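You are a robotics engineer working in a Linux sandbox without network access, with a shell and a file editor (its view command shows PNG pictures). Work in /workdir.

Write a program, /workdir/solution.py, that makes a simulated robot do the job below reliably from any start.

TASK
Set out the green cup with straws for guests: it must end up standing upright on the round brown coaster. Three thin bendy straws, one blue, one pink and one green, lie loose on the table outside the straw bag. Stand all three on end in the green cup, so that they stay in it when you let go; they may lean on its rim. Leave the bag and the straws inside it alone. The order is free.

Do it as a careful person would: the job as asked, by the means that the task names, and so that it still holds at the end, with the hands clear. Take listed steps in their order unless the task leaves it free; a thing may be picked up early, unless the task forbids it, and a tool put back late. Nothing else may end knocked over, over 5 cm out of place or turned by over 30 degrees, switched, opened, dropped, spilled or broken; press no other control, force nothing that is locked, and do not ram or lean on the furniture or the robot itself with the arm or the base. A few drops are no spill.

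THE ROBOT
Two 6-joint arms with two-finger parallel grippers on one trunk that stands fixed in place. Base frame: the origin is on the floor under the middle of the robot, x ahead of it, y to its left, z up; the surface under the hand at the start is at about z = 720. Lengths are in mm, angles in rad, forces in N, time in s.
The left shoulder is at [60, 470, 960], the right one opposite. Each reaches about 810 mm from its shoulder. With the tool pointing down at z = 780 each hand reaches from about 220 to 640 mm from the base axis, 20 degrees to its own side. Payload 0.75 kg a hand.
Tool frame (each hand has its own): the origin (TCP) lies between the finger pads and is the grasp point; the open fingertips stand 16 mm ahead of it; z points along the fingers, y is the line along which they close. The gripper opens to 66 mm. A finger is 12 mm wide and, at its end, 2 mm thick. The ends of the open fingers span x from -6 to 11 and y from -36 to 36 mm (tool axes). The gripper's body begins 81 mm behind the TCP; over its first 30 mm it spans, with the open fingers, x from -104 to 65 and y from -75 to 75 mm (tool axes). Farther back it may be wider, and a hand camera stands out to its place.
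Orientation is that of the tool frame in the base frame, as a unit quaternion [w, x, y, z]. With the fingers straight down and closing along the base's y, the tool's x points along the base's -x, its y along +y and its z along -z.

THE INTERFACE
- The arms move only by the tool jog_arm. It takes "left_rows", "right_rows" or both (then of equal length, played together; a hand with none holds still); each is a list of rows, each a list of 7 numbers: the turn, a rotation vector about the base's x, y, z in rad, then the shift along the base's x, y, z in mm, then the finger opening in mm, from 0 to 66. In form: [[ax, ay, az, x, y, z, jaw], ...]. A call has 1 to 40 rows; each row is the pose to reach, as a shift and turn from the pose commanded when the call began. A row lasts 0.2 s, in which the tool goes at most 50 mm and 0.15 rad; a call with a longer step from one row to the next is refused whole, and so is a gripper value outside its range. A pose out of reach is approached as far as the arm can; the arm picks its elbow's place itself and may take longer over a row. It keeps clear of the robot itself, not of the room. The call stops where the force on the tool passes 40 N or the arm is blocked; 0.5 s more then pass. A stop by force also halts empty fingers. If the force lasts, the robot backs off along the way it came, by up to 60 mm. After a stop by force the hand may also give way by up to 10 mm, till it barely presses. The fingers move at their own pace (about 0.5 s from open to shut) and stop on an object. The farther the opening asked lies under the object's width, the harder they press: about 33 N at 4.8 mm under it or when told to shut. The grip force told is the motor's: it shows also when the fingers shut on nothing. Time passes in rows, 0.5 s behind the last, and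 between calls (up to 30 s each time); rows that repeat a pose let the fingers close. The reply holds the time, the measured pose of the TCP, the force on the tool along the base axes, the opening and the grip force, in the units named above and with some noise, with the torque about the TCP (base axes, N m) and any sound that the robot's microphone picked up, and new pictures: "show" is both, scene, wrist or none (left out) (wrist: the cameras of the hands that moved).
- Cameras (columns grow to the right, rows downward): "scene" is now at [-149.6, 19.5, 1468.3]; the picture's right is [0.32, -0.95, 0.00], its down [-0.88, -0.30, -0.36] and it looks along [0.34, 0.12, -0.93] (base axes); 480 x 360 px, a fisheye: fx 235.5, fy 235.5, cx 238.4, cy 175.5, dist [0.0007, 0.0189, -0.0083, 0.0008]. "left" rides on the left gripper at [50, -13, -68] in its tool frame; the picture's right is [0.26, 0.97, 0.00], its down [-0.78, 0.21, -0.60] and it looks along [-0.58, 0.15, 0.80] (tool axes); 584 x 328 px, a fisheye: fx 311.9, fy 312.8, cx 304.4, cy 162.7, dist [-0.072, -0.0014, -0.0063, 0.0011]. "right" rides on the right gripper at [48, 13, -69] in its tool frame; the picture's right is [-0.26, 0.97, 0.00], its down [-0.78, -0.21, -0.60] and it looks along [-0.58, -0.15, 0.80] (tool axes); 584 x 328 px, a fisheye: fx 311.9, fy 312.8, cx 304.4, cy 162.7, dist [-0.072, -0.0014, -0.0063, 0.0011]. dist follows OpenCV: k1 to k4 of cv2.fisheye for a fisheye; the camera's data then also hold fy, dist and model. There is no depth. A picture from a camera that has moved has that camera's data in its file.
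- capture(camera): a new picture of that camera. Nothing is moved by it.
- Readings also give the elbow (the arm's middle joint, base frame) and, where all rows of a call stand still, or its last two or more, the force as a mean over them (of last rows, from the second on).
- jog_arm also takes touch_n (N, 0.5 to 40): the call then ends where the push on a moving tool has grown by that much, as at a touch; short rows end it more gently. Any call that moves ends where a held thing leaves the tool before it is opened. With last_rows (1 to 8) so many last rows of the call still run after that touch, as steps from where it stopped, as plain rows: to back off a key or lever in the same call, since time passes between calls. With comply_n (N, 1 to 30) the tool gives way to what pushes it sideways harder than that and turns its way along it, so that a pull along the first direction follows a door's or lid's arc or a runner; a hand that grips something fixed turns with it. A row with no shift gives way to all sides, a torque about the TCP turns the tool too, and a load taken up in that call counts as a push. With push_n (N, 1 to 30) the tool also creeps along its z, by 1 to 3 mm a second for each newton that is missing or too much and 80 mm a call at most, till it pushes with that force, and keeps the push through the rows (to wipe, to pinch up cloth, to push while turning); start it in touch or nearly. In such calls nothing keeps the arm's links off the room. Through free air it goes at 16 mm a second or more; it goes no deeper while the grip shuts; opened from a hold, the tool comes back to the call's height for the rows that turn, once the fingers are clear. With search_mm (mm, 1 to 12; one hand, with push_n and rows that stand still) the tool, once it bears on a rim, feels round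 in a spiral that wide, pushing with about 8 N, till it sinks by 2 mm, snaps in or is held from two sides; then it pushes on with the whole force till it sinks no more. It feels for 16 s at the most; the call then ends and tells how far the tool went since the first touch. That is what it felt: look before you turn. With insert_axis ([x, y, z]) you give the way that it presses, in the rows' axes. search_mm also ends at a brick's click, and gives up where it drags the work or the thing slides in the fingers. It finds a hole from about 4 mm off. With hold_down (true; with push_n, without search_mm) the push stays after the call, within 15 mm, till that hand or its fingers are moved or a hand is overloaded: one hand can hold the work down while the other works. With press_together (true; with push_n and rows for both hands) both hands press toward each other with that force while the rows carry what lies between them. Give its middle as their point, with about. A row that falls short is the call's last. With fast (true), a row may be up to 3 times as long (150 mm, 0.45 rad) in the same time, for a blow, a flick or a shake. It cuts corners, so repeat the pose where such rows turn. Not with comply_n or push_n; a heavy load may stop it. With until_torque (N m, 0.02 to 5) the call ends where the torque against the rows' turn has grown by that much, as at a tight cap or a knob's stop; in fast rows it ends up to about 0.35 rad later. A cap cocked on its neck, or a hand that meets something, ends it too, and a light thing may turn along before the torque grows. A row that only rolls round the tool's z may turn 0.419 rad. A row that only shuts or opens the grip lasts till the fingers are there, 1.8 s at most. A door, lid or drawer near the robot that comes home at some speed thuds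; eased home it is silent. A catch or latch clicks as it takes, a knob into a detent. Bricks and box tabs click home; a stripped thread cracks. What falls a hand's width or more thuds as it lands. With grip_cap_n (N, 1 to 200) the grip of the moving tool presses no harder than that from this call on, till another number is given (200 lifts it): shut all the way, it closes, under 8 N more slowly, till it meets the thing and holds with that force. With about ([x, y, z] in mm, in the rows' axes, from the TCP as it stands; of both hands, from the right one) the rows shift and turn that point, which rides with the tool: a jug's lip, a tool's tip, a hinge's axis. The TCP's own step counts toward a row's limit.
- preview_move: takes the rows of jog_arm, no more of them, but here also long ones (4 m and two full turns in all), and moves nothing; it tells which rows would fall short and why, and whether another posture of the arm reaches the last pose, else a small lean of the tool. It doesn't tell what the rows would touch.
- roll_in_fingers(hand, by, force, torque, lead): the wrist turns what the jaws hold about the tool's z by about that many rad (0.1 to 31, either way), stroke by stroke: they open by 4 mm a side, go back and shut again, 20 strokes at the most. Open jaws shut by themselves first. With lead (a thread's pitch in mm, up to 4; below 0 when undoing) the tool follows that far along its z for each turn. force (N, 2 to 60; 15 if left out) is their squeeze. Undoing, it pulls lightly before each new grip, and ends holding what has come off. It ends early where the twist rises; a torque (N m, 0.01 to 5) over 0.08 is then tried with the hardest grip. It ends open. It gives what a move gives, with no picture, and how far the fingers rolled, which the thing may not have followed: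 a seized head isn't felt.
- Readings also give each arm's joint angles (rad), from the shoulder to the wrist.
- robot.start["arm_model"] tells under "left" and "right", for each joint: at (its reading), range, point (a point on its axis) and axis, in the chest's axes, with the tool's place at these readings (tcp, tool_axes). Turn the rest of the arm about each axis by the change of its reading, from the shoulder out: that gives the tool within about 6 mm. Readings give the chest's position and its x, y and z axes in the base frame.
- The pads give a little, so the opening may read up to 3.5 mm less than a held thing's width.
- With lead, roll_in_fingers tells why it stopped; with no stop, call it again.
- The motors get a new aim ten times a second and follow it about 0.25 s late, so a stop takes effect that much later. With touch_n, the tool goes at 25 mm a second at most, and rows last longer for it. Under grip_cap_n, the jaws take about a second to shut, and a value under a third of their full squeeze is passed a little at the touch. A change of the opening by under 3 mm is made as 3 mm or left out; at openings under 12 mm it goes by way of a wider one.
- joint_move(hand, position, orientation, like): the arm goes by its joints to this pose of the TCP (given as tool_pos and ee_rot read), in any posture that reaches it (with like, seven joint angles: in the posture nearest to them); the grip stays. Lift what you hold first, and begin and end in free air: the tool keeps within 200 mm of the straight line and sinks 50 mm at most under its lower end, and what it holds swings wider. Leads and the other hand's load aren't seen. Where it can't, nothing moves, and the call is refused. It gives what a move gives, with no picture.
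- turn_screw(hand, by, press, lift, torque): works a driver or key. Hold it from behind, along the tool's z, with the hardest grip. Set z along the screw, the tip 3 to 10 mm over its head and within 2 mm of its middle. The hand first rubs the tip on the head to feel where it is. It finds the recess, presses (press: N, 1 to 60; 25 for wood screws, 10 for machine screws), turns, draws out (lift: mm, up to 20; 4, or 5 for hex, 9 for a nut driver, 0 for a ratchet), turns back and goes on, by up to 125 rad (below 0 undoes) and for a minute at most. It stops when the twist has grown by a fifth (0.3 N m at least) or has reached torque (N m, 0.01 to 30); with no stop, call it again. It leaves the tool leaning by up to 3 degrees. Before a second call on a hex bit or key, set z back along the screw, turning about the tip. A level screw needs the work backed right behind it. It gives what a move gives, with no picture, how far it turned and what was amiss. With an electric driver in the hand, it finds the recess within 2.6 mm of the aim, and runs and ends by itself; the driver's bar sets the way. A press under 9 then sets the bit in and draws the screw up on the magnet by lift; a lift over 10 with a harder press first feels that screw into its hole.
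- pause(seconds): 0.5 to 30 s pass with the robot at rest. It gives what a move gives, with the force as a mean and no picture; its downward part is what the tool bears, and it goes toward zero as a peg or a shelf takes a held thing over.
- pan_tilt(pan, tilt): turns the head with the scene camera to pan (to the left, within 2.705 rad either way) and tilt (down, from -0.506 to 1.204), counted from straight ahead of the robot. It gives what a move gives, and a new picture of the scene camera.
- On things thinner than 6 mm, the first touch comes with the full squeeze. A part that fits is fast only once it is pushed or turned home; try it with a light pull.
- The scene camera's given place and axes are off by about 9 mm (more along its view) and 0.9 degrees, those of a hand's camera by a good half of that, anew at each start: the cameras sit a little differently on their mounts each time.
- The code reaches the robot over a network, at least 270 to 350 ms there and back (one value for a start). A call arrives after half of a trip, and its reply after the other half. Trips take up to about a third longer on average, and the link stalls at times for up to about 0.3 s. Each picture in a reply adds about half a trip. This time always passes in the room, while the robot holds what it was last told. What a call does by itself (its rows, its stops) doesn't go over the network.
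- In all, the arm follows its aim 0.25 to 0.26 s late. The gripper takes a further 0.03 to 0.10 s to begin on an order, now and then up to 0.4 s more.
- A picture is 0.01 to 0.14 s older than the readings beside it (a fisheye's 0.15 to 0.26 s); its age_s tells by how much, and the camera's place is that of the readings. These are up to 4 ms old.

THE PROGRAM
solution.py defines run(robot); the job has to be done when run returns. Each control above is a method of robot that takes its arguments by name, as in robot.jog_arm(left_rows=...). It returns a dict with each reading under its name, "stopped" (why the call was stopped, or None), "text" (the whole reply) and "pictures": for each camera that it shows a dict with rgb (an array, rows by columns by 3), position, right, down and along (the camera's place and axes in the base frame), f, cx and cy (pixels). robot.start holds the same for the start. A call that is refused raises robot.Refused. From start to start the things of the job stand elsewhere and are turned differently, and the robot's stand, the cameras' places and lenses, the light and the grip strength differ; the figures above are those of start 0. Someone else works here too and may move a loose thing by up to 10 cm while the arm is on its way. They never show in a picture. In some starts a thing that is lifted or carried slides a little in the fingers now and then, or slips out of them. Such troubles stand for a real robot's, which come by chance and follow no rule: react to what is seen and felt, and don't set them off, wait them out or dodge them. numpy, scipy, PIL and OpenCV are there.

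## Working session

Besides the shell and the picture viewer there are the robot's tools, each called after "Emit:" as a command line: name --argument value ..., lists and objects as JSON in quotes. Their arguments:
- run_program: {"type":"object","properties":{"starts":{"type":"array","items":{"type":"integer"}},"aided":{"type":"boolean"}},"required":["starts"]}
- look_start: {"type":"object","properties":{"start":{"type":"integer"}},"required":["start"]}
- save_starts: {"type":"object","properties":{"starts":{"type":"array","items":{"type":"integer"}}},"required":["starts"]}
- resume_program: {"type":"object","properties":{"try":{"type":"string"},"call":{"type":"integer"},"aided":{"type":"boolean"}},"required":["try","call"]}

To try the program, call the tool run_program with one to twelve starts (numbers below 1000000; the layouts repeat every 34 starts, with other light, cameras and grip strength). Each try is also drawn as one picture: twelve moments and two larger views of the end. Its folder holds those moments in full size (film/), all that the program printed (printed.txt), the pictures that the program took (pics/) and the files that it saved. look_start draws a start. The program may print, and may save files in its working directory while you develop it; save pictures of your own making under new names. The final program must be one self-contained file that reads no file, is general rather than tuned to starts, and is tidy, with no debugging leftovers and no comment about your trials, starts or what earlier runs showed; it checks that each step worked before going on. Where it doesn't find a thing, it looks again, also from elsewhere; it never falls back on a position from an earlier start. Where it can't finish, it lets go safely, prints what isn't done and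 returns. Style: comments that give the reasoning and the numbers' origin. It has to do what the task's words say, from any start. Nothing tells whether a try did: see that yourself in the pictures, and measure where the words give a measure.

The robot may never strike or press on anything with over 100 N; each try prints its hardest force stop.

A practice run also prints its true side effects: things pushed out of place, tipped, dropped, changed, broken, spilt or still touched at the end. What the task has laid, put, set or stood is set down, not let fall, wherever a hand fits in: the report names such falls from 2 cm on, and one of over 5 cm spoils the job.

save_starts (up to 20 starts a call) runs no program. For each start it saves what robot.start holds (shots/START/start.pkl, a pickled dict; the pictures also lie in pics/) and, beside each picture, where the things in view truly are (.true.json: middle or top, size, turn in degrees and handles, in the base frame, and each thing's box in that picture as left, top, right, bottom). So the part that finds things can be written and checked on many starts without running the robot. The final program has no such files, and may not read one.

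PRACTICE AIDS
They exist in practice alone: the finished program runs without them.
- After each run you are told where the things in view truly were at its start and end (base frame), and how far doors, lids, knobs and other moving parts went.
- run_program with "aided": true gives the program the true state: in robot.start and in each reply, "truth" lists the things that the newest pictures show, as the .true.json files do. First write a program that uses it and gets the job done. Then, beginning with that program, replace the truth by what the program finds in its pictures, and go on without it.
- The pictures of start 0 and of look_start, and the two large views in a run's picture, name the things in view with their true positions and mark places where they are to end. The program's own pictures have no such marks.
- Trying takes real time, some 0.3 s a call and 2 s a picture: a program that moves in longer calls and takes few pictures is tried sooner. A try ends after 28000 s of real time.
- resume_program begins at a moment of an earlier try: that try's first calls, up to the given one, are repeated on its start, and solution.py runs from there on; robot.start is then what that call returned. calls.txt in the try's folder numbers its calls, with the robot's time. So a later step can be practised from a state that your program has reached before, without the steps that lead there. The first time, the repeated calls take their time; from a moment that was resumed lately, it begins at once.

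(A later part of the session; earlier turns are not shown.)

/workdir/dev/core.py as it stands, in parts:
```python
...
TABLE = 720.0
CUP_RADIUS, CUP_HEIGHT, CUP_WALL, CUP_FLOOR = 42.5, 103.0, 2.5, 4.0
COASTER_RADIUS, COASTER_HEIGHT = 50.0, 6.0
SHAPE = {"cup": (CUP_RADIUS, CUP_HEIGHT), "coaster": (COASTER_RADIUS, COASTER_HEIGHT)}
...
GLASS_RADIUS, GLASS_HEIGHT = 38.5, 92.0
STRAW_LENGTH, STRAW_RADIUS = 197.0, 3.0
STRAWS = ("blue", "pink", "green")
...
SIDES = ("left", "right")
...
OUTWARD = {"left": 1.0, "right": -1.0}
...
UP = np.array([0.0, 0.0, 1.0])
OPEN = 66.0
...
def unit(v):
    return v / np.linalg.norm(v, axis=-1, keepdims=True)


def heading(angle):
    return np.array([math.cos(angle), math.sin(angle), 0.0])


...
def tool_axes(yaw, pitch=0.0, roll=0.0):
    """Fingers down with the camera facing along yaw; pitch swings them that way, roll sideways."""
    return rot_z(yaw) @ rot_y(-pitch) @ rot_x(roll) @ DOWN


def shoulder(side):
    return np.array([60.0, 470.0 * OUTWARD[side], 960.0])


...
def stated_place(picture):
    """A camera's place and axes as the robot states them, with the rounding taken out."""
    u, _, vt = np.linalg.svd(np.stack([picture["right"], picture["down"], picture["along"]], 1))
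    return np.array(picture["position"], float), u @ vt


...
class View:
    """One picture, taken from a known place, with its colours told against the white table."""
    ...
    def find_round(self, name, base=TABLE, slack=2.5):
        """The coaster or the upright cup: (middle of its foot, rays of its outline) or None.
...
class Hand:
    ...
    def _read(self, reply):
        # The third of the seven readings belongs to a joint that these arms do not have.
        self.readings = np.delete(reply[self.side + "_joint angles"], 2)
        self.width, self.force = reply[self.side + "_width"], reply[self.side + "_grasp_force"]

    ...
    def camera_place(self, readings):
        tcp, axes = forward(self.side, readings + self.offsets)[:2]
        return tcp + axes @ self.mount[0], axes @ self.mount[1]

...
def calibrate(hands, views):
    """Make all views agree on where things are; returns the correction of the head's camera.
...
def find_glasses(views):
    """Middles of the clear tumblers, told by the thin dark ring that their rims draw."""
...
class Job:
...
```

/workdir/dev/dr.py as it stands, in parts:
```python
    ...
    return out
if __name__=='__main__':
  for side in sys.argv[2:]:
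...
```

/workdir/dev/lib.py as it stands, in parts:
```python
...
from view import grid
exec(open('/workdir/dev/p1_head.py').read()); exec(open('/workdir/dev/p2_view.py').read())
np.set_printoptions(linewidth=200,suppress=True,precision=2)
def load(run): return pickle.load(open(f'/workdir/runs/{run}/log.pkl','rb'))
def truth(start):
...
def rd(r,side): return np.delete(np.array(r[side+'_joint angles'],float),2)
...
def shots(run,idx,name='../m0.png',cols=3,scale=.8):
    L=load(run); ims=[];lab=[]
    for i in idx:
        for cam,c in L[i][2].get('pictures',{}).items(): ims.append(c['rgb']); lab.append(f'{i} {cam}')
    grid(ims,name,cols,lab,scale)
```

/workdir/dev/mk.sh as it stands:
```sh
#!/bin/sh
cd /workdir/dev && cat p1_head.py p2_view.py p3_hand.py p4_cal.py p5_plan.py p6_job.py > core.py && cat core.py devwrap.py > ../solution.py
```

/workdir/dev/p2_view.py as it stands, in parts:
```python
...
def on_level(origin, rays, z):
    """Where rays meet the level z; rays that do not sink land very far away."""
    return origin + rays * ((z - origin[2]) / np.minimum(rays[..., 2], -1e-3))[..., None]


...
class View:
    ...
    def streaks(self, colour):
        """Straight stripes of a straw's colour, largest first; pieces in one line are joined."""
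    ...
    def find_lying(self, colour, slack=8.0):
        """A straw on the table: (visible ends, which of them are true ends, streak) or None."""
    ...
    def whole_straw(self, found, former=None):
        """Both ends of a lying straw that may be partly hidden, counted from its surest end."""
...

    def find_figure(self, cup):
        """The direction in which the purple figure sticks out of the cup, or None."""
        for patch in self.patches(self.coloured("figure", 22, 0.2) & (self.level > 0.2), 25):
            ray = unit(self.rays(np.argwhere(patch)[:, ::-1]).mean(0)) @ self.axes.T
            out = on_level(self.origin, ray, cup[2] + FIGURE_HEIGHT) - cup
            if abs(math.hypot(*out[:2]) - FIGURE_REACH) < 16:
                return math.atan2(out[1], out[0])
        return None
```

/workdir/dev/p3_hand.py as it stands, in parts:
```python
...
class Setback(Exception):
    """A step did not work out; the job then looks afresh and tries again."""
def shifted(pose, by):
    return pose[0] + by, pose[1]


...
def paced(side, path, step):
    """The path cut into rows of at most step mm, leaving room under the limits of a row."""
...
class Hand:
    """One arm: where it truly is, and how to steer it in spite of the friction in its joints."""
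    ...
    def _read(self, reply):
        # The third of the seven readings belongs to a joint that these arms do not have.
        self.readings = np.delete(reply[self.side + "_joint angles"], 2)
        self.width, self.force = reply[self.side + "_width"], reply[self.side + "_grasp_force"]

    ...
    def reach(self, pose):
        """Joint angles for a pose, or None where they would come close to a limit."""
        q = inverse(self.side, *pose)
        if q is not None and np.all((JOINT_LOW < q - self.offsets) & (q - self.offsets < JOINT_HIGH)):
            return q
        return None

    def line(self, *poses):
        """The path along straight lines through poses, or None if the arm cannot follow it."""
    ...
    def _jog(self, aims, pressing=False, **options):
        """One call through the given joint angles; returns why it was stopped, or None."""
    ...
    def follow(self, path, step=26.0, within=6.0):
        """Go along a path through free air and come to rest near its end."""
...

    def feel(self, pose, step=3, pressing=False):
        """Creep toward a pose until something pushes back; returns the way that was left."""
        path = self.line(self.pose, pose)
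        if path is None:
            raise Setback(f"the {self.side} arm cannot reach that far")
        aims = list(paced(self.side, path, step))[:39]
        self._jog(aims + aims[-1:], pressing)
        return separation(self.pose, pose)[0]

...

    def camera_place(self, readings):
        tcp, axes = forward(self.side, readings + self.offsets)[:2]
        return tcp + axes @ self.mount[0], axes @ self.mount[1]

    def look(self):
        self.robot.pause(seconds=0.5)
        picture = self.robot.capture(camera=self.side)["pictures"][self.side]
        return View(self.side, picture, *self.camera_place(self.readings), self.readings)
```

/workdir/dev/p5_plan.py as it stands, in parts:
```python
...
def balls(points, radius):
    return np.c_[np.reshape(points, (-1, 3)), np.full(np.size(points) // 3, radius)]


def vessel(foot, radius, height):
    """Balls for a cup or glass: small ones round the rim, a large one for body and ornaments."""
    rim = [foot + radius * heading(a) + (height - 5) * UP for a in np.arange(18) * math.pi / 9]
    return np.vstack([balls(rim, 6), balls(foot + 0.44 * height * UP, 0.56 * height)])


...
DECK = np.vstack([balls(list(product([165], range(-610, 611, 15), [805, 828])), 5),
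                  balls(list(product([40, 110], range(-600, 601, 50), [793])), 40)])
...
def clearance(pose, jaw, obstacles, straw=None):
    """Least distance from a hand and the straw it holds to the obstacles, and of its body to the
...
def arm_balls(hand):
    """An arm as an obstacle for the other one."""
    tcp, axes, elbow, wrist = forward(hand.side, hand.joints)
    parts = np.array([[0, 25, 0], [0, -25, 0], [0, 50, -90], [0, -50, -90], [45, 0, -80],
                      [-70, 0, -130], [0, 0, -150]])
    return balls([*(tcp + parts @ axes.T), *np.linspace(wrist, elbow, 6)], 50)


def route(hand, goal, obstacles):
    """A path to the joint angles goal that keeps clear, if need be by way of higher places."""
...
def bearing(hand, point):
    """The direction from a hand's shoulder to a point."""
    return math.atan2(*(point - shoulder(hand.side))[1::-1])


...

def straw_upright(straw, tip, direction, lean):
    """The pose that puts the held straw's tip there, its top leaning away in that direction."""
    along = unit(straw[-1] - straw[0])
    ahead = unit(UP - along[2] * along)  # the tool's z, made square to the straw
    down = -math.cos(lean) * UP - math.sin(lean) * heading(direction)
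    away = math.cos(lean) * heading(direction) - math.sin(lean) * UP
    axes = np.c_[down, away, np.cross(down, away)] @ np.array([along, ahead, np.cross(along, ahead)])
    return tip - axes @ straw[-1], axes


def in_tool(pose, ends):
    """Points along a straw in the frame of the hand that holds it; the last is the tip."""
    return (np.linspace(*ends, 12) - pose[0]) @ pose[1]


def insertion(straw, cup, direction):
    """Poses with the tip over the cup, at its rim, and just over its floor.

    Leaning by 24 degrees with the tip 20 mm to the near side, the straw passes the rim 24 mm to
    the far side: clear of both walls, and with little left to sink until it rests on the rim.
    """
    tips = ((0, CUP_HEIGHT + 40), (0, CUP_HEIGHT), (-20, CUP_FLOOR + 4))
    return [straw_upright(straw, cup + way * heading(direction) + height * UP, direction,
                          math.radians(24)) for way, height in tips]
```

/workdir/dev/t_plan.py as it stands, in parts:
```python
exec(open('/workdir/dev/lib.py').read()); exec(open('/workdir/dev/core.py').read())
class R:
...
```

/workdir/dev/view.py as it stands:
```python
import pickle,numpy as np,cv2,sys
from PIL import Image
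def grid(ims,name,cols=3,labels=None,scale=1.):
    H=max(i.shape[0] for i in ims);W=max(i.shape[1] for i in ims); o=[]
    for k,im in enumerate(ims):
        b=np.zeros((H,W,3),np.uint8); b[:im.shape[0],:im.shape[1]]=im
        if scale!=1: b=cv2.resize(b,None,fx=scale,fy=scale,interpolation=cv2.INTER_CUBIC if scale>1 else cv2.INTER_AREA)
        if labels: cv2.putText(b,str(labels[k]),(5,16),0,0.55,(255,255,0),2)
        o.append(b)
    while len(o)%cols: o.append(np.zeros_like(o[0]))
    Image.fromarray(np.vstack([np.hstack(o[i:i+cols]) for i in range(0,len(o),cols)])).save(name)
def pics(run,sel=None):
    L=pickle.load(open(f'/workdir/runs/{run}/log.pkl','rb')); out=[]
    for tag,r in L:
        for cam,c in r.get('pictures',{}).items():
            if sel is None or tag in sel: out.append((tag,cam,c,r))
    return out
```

View /workdir/m0.png

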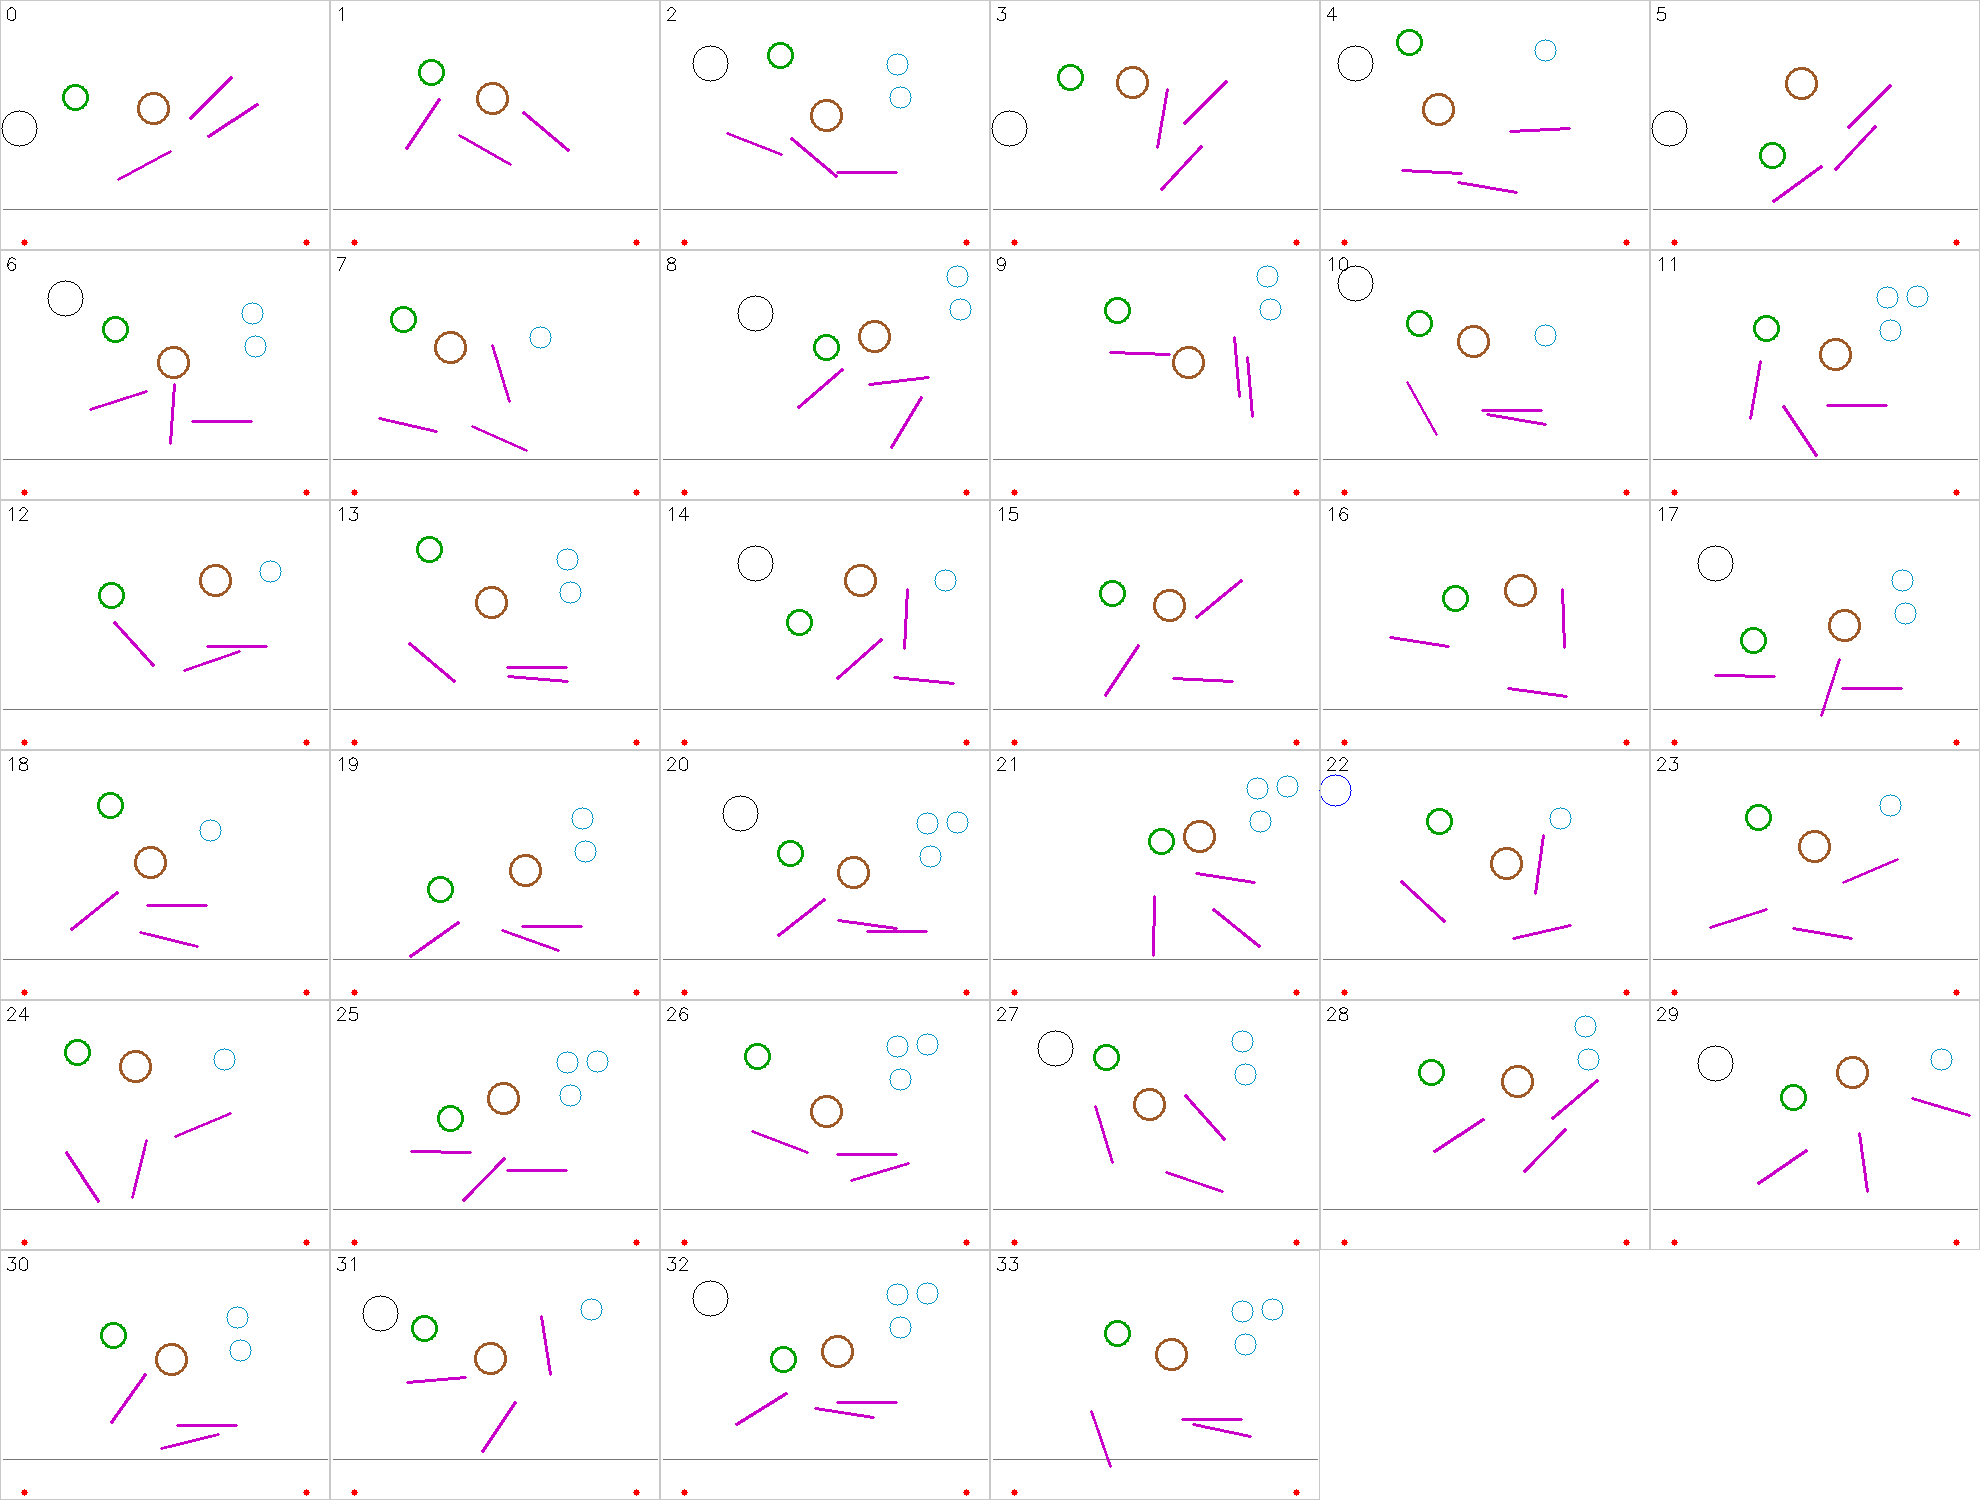

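View /workdir/runs/007_start2/film.png

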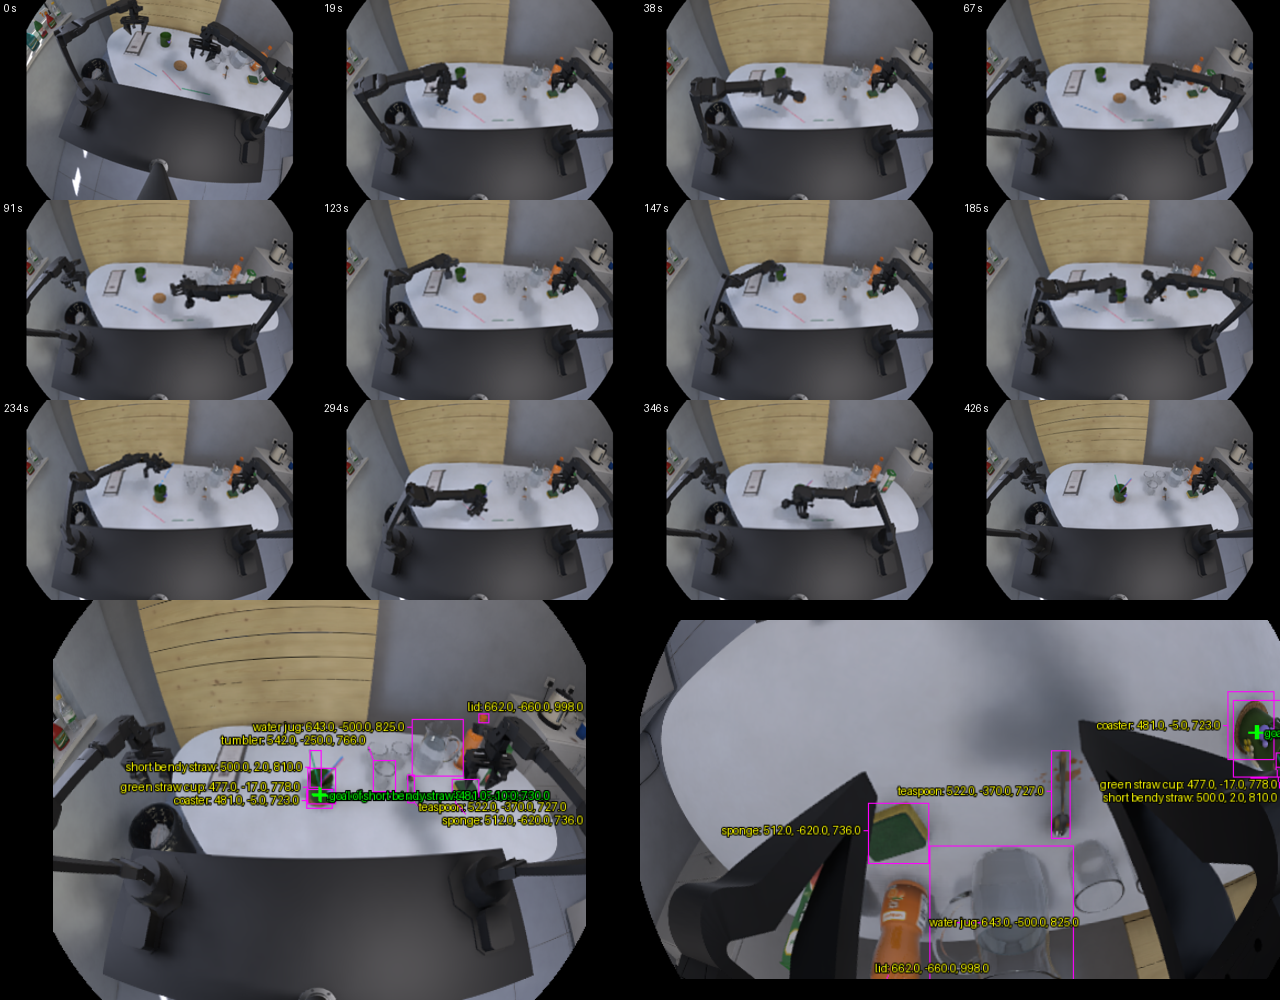

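```bash
cd /workdir/dev; cat ../runs/007_start2/printed.txt | cut -c1-260; python3 - <<'EOF'
exec(open('/workdir/dev/lib.py').read())
L=load('007_start2')
idx=[i for i,(n,k,r) in enumerate(L) if r.get('pictures')]
print(idx)
shots('007_start2',idx[-9:],scale=1.0)
EOF
```

```text
64 at rim [ 0.4 -0.4  0.1]
77 held [499.3  -3.3 750. ] [494.4  -3.8 720. ] [492.6  -3.9 726. ] [-0.1  0.2 25.6]
83 set down 7.4 [-0.2 -0.7  1.3]
93 pinch blue left [25.  1.  0.  0.] [[2.8 3.3 0. ] [2.7 3.3 0. ]]
99 eased [-0.5 -0.5 -1.8]
100 touch 7.4 [-0.5 -0.5 -1.8]
102 width 4.6 4.8
104 width lifted 4.6 4.9
112 held straw [[ -11.5    0.    12.4] [-169.3    0.    14.1]] [[  28.4   -0.    13. ] [-168.6   -0.    13. ]] ['hidden', 'table']
129 pinch pink left [50.  1.  0.  0.] [[1.5 4.2 0. ] [1.5 4.3 0. ]]
135 eased [-0.7 -2.2 -2. ]
136 touch 8.3 [-0.7 -2.2 -2. ]
138 width 4.6 5.2
141 width lifted 4.6 5.0
149 held straw [[  14.4    0.    13. ] [-144.4    0.    14.3]] [[  53.4    0.    13. ] [-143.6   -0.    13. ]] ['hidden', 'table']
165 pinch green right [25.  -1.   0.3  0. ] [[ 1.1  4.3  0. ] [-0.4  4.3  0. ]]
171 eased [1.4 1.5 1.2]
172 touch 5.1 [1.4 1.5 1.2]
174 width 5.5 5.8
177 width lifted 4.9 4.3
185 held straw [[ 18.9   0.   19. ] [204.1   0.   69.6]] [[-20.3  -0.    7.9] [170.   -0.   58.9]] ['hidden', 'thing']
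198 end [483.8   0.5 726. ] [487.6   0.7 720. ]
203 end [495.1  -5.2 726. ] [495.  -2. 720.]
[0, 1, 5, 8, 11, 16, 19, 22, 25, 31, 34, 38, 41, 44, 47, 50, 58, 75, 91, 110, 117, 122, 127, 147, 153, 158, 163, 183, 189, 194, 196, 201]
```

View /workdir/m0.png

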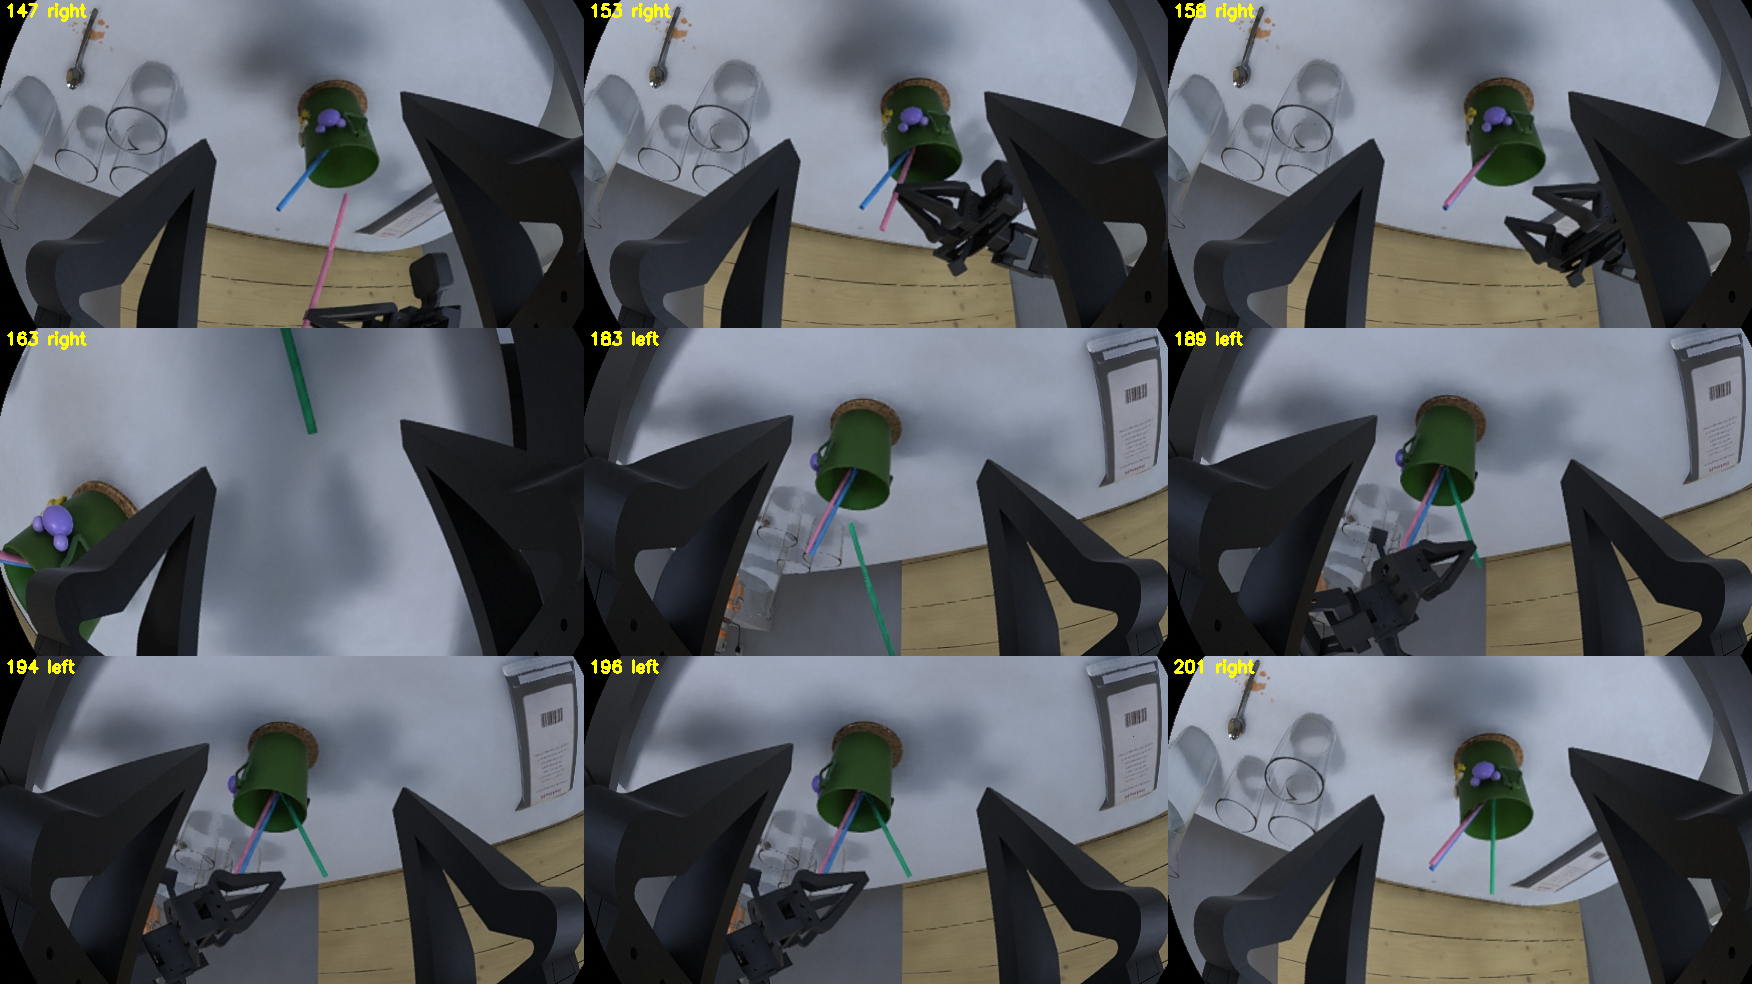

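```bash
cd /workdir/dev; cat > replay.py <<'EOF'
exec(open('/workdir/dev/lib.py').read()); exec(open('/workdir/dev/core.py').read())
class R:
    def note(s,*a): pass
def replay(run,nsurvey=None):
    """job calibrated on a run's survey; views of all later pictures by log index"""
    L=load(run); r=R(); r.start=L[0][2]; j=Job(r); H={h.side:h for h in j.hands}
    def view(i):
        cam=L[i][1]['camera']; p=L[i][2]['pictures'][cam]
        if cam=='scene':
            (o,a),(s,t)=stated_place(p),j.head_error; return View('scene',p,o+s,t@a)
        k=i
        while cam+'_joint angles' not in L[k][2] or L[k][0]=='capture': k-=1
        q=rd(L[k][2],cam); return View(cam,p,*H[cam].camera_place(q),q)
    idx=[i for i,x in enumerate(L) if x[0]=='capture']
    sc=[i for i in idx if L[i][1]['camera']=='scene']
    views=[view(i) for i in idx if i<=sc[1]]
    j.head_error,few=calibrate(j.hands,views)
    return L,j,view,idx,views
if __name__=='__main__':
  for run in sys.argv[1:]:
    L,j,view,idx,views=replay(run); T=truth(int(run.split('start')[1])); print(run)
    for v in views:
        c=v.find_round('cup'); k=v.find_round('coaster')
        f=lambda a,t:'   -   ' if a is None else '%4.0f%4.0f'%tuple(a[0][:2]-t[:2])
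        print(v.camera[0],f(c,T['cup']),f(k,T['coaster']),end=' |')
    print()
EOF
python3 replay.py 007_start2 024_start6 024_start1 008_start20
```

```text
007_start2
s   18   3   11   1 |l   13   3   11   1 |l   14   2   12   1 |l    -      12   2 |l   14   1   12   1 |l    -      11   2 |l   14   2   12   1 |r   13   5   11  -0 |r    -      12   0 |r   12   4   11  -0 |r   14   5   12  -0 |r   14   5   11   0 |r   13   4   11   0 |s   11   2   11   1 |
024_start6
s   -6   0   -3   0 |l   -1   1   -3   0 |l   -1   1   -3   1 |l    -      -3   1 |l   -2  -0   -3   1 |l    2   3   -2   1 |l   -2   2   -3   1 |r    -      -3   0 |r    -      -2   1 |r   -3   3   -3   0 |r    -      -2  -1 |r    -      -2   0 |r   -3   2   -3   0 |s   -6   0   -3  -0 |
024_start1
s    8   9    1   7 |l    4   8    2   6 |l    3   8    2   8 |l    -       2   8 |l    1   7    3   8 |l    -       3   7 |l    1   9    2   6 |r    -       3   7 |r    -       2   6 |r   -0  11    2   6 |r    -       3   6 |r    -       2   6 |r    2  12    2   7 |s   -1   8    1   7 |
008_start20
s    1   5   -1   1 |l    -       -    |l    -      -1   1 |l   -4   2   -1   3 |l   -3   1    0   4 |l   -3   4   -2   4 |l   -1   3    -    |r   -1   6   -2   1 |r    -      -1   1 |r    -      -2   2 |r   -3   9   -1   3 |r    -      -2   1 |r   -2   4   -2   2 |s    1   5   -1   1 |
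```

```bash
cd /workdir/dev; mkdir -p old; cp p?_*.py old/; python3 - <<'EOF'
import re
s=open('p2_view.py').read()
s=s.replace('''    def find_figure(self, cup):''','''    def find_standing(self, colour, cup):
        """The foot and top of a straw that rises out of the cup's mouth, or None."""
        # The ways to rest: on the rim, with the foot at the opposite wall or on its way there.
        azimuth, skew, slid = np.reshape(np.meshgrid(np.radians(range(0, 360, 5)),
                                                     np.radians(range(-60, 61, 20)),
                                                     (1.0, 0.6, 0.2)), (3, -1, 1))
        inner = CUP_RADIUS - CUP_WALL - STRAW_RADIUS
        rims, feet = (cup + np.hstack([r * np.cos(a), r * np.sin(a), 0 * a + z]) for r, a, z in
                      ((inner, azimuth, CUP_HEIGHT), (-inner * slid, azimuth + skew, CUP_FLOOR)))
        tops = feet + STRAW_LENGTH * unit(rims - feet)
        for streak in self.streaks(colour):
            rays = streak.ends @ self.axes.T
            mouth = on_level(self.origin, np.linspace(*rays, 21), cup[2] + CUP_HEIGHT)
            radii = np.linalg.norm((mouth - cup)[:, :2], axis=1)
            # A straw on the table behind the cup ends at the mouth's edge and never shows in it.
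            if (radii < inner - 3).sum() < 3 or min(radii[0], radii[-1]) > CUP_RADIUS + 4:
                continue
            miss = (np.abs((rims - self.origin) @ self.axes @ streak.normal)
                    + np.linalg.norm(np.cross(tops[:, None] - self.origin, rays), axis=2).min(1)
                    + (3 * np.abs(skew) + 6 * (1 - slid))[:, 0])
            if miss.min() < 20:
                return np.array([feet[miss.argmin()], tops[miss.argmin()]])
        return None

    def find_held(self, colour, pose, straw):
        """Where a pinched straw lies in the tool frame, by its free end; None if that is not seen.

        The straw can slide and pivot between the pads, but not leave the plane between them.
        """
        eye, pinch = (self.origin - pose[0]) @ pose[1], np.array([0.0, 0.0, straw[0, 2]])
        for streak in self.streaks(colour):
            rays = streak.ends @ self.axes.T @ pose[1]
            ends = eye - rays * (eye[1] / rays[:, 1:2])
            order = np.argsort(np.linalg.norm(ends - pinch, axis=1))
            near, tip = ends[order]
            along = unit(tip - near)
            if (streak.beyond[order[1]] != "hidden" and np.linalg.norm(np.cross(pinch - tip, along)) < 25
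                    and 110 < math.dist(tip, pinch) < STRAW_LENGTH + 15):
                return np.linspace(tip - STRAW_LENGTH * along, tip, len(straw))
        return None

    def find_figure(self, cup):''')
open('p2_view.py','w').write(s)

s=open('p3_hand.py').read()
a=s.index('    def feel(self'); b=s.index('    def camera_place')
s=s[:a]+'''    def feel(self, pose, step=3.0, pressing=False):
        """Creep toward a pose, without insisting where something is in the way."""
        path = self.line(self.pose, pose)
        if path is None:
            raise Setback(f"the {self.side} arm cannot reach that far")
        aims = list(paced(self.side, path, step))[:39]
        self._jog(aims + aims[-1:], pressing)

    def touch_down(self, pose):
        """Lower the hand, expecting to bear on something at about pose; returns the height.

        Friction drowns the force reading, so the touch is told by the tool staying behind.
        """
        for depth in (4, 8, 12):
            self.feel(shifted(pose, -depth * UP), pressing=True)
            if self.pose[0][2] > pose[0][2] - depth + 3.5:
                break
        return self.pose[0][2]

    def _row(self, shift, count=1, **options):
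        rows = count * [[0.0, 0.0, 0.0, *map(float, shift), self.jaw]]
        self._read(self.robot.jog_arm(**{self.side + "_rows": rows}, **options))

    def sink_to(self, height):
        """Come down to within 0.7 mm of a height, from a little above and without passing it.

        Once all joints have broken loose, the tool follows its command one to one.
        """
        for _ in range(8):
            gap = self.pose[0][2] - height
            if gap > 0.7:
                self._row(-0.7 * min(gap, 12) * UP, 2)

    def set_jaw(self, opening, cap=None):
        """Move the fingers with the arm at rest. Under a cap they take a second, or five rows."""
        self.jaw = float(opening)
        self._row(np.zeros(3), 5 if cap else 1, **({"grip_cap_n": cap} if cap else {}))

    def holds_straw(self):
        """Empty fingers read 0.2 N at most, a pinched straw 0.7 N with half that of noise."""
        for _ in range(5):
            if self.force > 0.35:
                return True
            self._read(self.robot.pause(seconds=0.5))
        return False

'''+s[b:]
s=s.replace('''    def look(self):
        self.robot.pause(seconds=0.5)
''','''    def look(self):
        self._read(self.robot.pause(seconds=0.5))  # pictures are up to 0.26 s old
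''')
open('p3_hand.py','w').write(s)

s=open('p5_plan.py').read()
a=s.index('def straw_upright'); 
s=s[:a]+'''def in_tool(pose, ends):
    """Points along a straw in the frame of the hand that holds it; the last is the tip."""
    return (np.linspace(*ends, 12) - pose[0]) @ pose[1]


def insertion(straw, cup, approach, fall):
    """Poses with the held straw's tip over the cup, at its rim, and just over its floor.

    The fingers point along approach, and the straw's top leans toward fall. Leaning by 24 degrees
    with the tip 20 mm off the middle, it passes the rim 24 mm off the middle on the other side:
    clear of both walls, and with little left to sink until it rests on the rim.
    """
    along, lean = unit(straw[-1] - straw[0]), math.radians(24)
    down = -math.cos(lean) * UP - math.sin(lean) * heading(fall)
    # The tool's z and the way of approach, each made square to the straw, are to coincide.
    ahead, away = (unit(v - (v @ axis) * axis) for v, axis in ((UP, along), (heading(approach), down)))
    axes = np.c_[down, away, np.cross(down, away)] @ np.array([along, ahead, np.cross(along, ahead)])
    tips = ((0, CUP_HEIGHT + 40), (0, CUP_HEIGHT), (-20, CUP_FLOOR + 3))
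    return [(cup + way * heading(fall) + height * UP - axes @ straw[-1], axes) for way, height in tips]

'''
open('p5_plan.py','w').write(s)
EOF
cat > p6_job.py <<'EOF'

# ---------------------------------------------------------------------------------------------
# The job

# Poses of the left hand (the right one's are mirrored): x, y, z, then yaw, pitch and roll in
# degrees. The survey turns every joint well both ways, with the fingers far above the cup.
PARK = (300, 430, 1030, 0, 0, 0)
SURVEY = ((330, 200, 1000, -35, 0, 0), (300, 200, 960, -85, -15, 0), (430, 130, 950, -150, -5, 0),
          (520, 280, 960, -115, 10, 20), (360, 100, 920, -110, -20, 20), (420, 120, 960, 160, -60, 0))
CUP_JAW, STRAW_JAW = 30.0, 22.0  # openings that leave a finger 8 mm or more of room
CUP_GRIP = 20.0                  # N: far more than the weight needs, yet gentle on plastic
# A straw is flattened by any closing that seeks a force. The gripper moves in whole millimetres,
# and under 10 mm in twos: from exactly CAGE, asked for PINCH, it stops at 6.0 and leaves it at
# that. The straw then bears about 0.7 N, a hundred times its weight.
CAGE, PINCH = 12.0, 6.5
CARRY = 24.0                     # the cup passes over straws and coaster, and cannot fall far
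OFF_CENTRE = COASTER_RADIUS - CUP_RADIUS + 2  # beyond this the cup's foot overhangs the coaster
MOVED = 25.0                     # two views of a thing that has stayed put differ by less
ROUNDS = 16                      # four steps do the job; the rest is for handing over and retries


class Job:
    def __init__(self, robot):
        self.robot = robot
        self.hands = [Hand(robot, side) for side in SIDES]
        self.head_error = np.zeros(3), np.eye(3)
        # Where things were last seen; None, or no entry, for what has to be looked for.
        self.cup = self.coaster = self.figure = None
        self.lying, self.standing, self.glasses = {}, {}, []
        self.cup_placed = False
        self.tried = Counter()  # ways of gripping already used, so that a retry takes another

    # -- Moving

    def other(self, hand):
        return self.hands[1 - self.hands.index(hand)]

    def obstacles(self, but=None):
        """All that stands or lies about, but for the thing that is to be gripped."""
        parts = [DECK] + [vessel(g * (1, 1, 0) + TABLE * UP, GLASS_RADIUS, GLASS_HEIGHT)
                          for g in self.glasses]
        if self.cup is not None and but != "cup":
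            parts.append(vessel(self.cup, CUP_RADIUS, CUP_HEIGHT))
        for colour, ends in {**self.lying, **self.standing}.items():
            if colour != but:
                parts.append(balls(np.linspace(*ends, 30), STRAW_RADIUS + 1))
        return np.vstack(parts)

    def travel(self, hand, pose):
        """Bring a hand to a pose through free air; tells whether there was a way."""
        obstacles = np.vstack([self.obstacles(), arm_balls(self.other(hand))])
        goal = hand.reach(pose)
        if goal is None or clearance(pose, hand.jaw, obstacles, hand.straw) < 3:
            return False
        if np.abs(goal - hand.joints).max() > 0.04:
            path = route(hand, goal, obstacles)
            if path is None:
                return False
            hand.follow(path)
        return True

    def travel_open(self, hand, pose):
        """Travel, and there open the fingers, which else hide the middle of the picture."""
        arrived = clearance(pose, OPEN, self.obstacles()) > 3 and self.travel(hand, pose)
        if arrived and hand.jaw < OPEN:
            hand.set_jaw(OPEN)
        return arrived

    def visit(self, hand, entry):
        """Travel to PARK or to a pose of the SURVEY."""
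        x, y, z, yaw, pitch, roll = entry
        s = OUTWARD[hand.side]
        axes = tool_axes(*np.radians([s * yaw, pitch, s * roll]))
        return self.travel_open(hand, (np.array([x, s * y, z], float), axes))

    def park(self, *hands):
        # Where one hand is in the other's way, the second pass finds it gone.
        for _ in range(2):
            hands = [hand for hand in hands if not self.visit(hand, PARK)]
        if hands:
            raise Setback(f"the {hands[0].side} hand finds no way back")

    def aim_at(self, hand, point, slopes=(35, 50), swings=(0, 20, -20, 40, -40), avoid=None):
        """Get a point into view between the fingers, from about the side of the hand's shoulder.

        With avoid, the view is at least 40 degrees off that direction. Tells whether it worked.
        """
        obstacles = np.vstack([self.obstacles(), arm_balls(self.other(hand))])
        camera_tilt = math.acos(hand.mount[1][2, 2])
        for swing, slope, distance in product(np.radians(swings), np.radians(slopes), (370, 430, 310, 500)):
            yaw = bearing(hand, point) + swing * OUTWARD[hand.side]
            if avoid is not None and abs(math.sin(yaw - avoid)) < 0.64:
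                continue
            axes = tool_axes(yaw, math.pi / 2 - slope - camera_tilt)
            sight = math.cos(slope) * heading(yaw) - math.sin(slope) * UP
            pose = point - distance * sight - axes @ (hand.mount[0] * (1, 0, 1)), axes
            if clearance(pose, OPEN, obstacles) > 40 and self.travel_open(hand, pose):
                return True
        return False

    # -- Looking

    def head_view(self):
        picture = self.robot.capture(camera="scene")["pictures"]["scene"]
        (origin, axes), (shift, twist) = stated_place(picture), self.head_error
        return View("scene", picture, origin + shift, twist @ axes)

    def note(self, view, colours=()):
        """Take in a view; returns the places that it gives for cup, coaster and lying straws.

        The head's camera stands still and so places round things best; a hand's slanting view
        only tells when they have moved. Straws are sought if missing or named in colours.
        """
        found = {}
        coaster = view.find_round("coaster")
        if coaster:
            found["coaster"] = coaster[0]
            if self.coaster is None or not view.fine or math.dist(coaster[0], self.coaster) > MOVED:
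                self.coaster = coaster[0]
        cup = view.find_round("cup")
        if cup and self.coaster is not None and math.dist(cup[0], self.coaster) < COASTER_RADIUS:
            cup = view.find_round("cup", TABLE + COASTER_HEIGHT)
        if cup:
            found["cup"] = cup[0]
            if self.cup is None or math.dist(cup[0], self.cup) > MOVED:
                self.cup, self.figure = cup[0], None
            elif not view.fine:
                self.cup = cup[0]
            figure = view.find_figure(cup[0]) if view.fine else None
            self.figure = self.figure if figure is None else figure
        for colour in STRAWS:
            if colour in colours or colour not in self.lying:
                ends = view.find_standing(colour, cup[0]) if cup and view.fine else None
                if ends is not None:
                    self.standing[colour] = ends - cup[0] + self.cup
                    self.lying.pop(colour, None)
                elif colour not in self.standing and (lying := view.find_lying(colour, 12)):
                    found[colour] = self.lying[colour] = view.whole_straw(lying, self.lying.get(colour))
        return found

    def missing(self):
        return ([name for name in SHAPE if getattr(self, name) is None]
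                + [colour for colour in STRAWS if colour not in {**self.lying, **self.standing}])

    def survey(self):
        """Views of the whole table: from the head, from each hand in turn, from the head again."""
        self.park(*self.hands)
        views = [self.head_view()]
        for hand in self.hands:
            views += [hand.look() for entry in SURVEY if self.visit(hand, entry)]
            self.park(hand)
        return views + [self.head_view()]

    def prepare(self):
        """Calibrate the arms and find the things; tells whether enough was seen for that."""
        self.robot.pan_tilt(pan=0.0, tilt=0.9)  # the middle of the picture on the middle of the table
        views = self.survey()
        self.head_error, fewest = calibrate(self.hands, views)
        self.glasses = find_glasses(views)
        for view in views:
            self.note(view, STRAWS if view.fine else ())
        self.glasses = [g for g in self.glasses
                        if self.cup is None or math.dist(g[:2], self.cup[:2]) > 2 * GLASS_RADIUS]
        return fewest >= 8

    def inspect(self):
        """See how far the job has come, and search the table for whatever is unaccounted for."""
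        offsets, cup_seen, coaster_seen, former = [], False, False, self.standing
        # One straw may hide another, and a hand the coaster's edge: then look from elsewhere.
        for slopes, swings in (((35, 50), (0, 20, -20, 40, -40)), ((50, 35), (-35, 35)), ((60,), (35, 0))):
            if self.cup is None:
                break
            hands = sorted(self.hands, key=lambda hand: math.dist(hand.pose[0], self.cup))
            hands = [h for h in hands if self.aim_at(h, self.cup + CUP_HEIGHT * UP, slopes, swings)]
            views = [hand.look() for hand in hands] + [self.head_view()]
            if self.standing is former:
                self.standing = {}
            for view in views[:-1]:
                for colour in STRAWS:
                    pass
            break
EOF
echo
```

```text
(no output)
```

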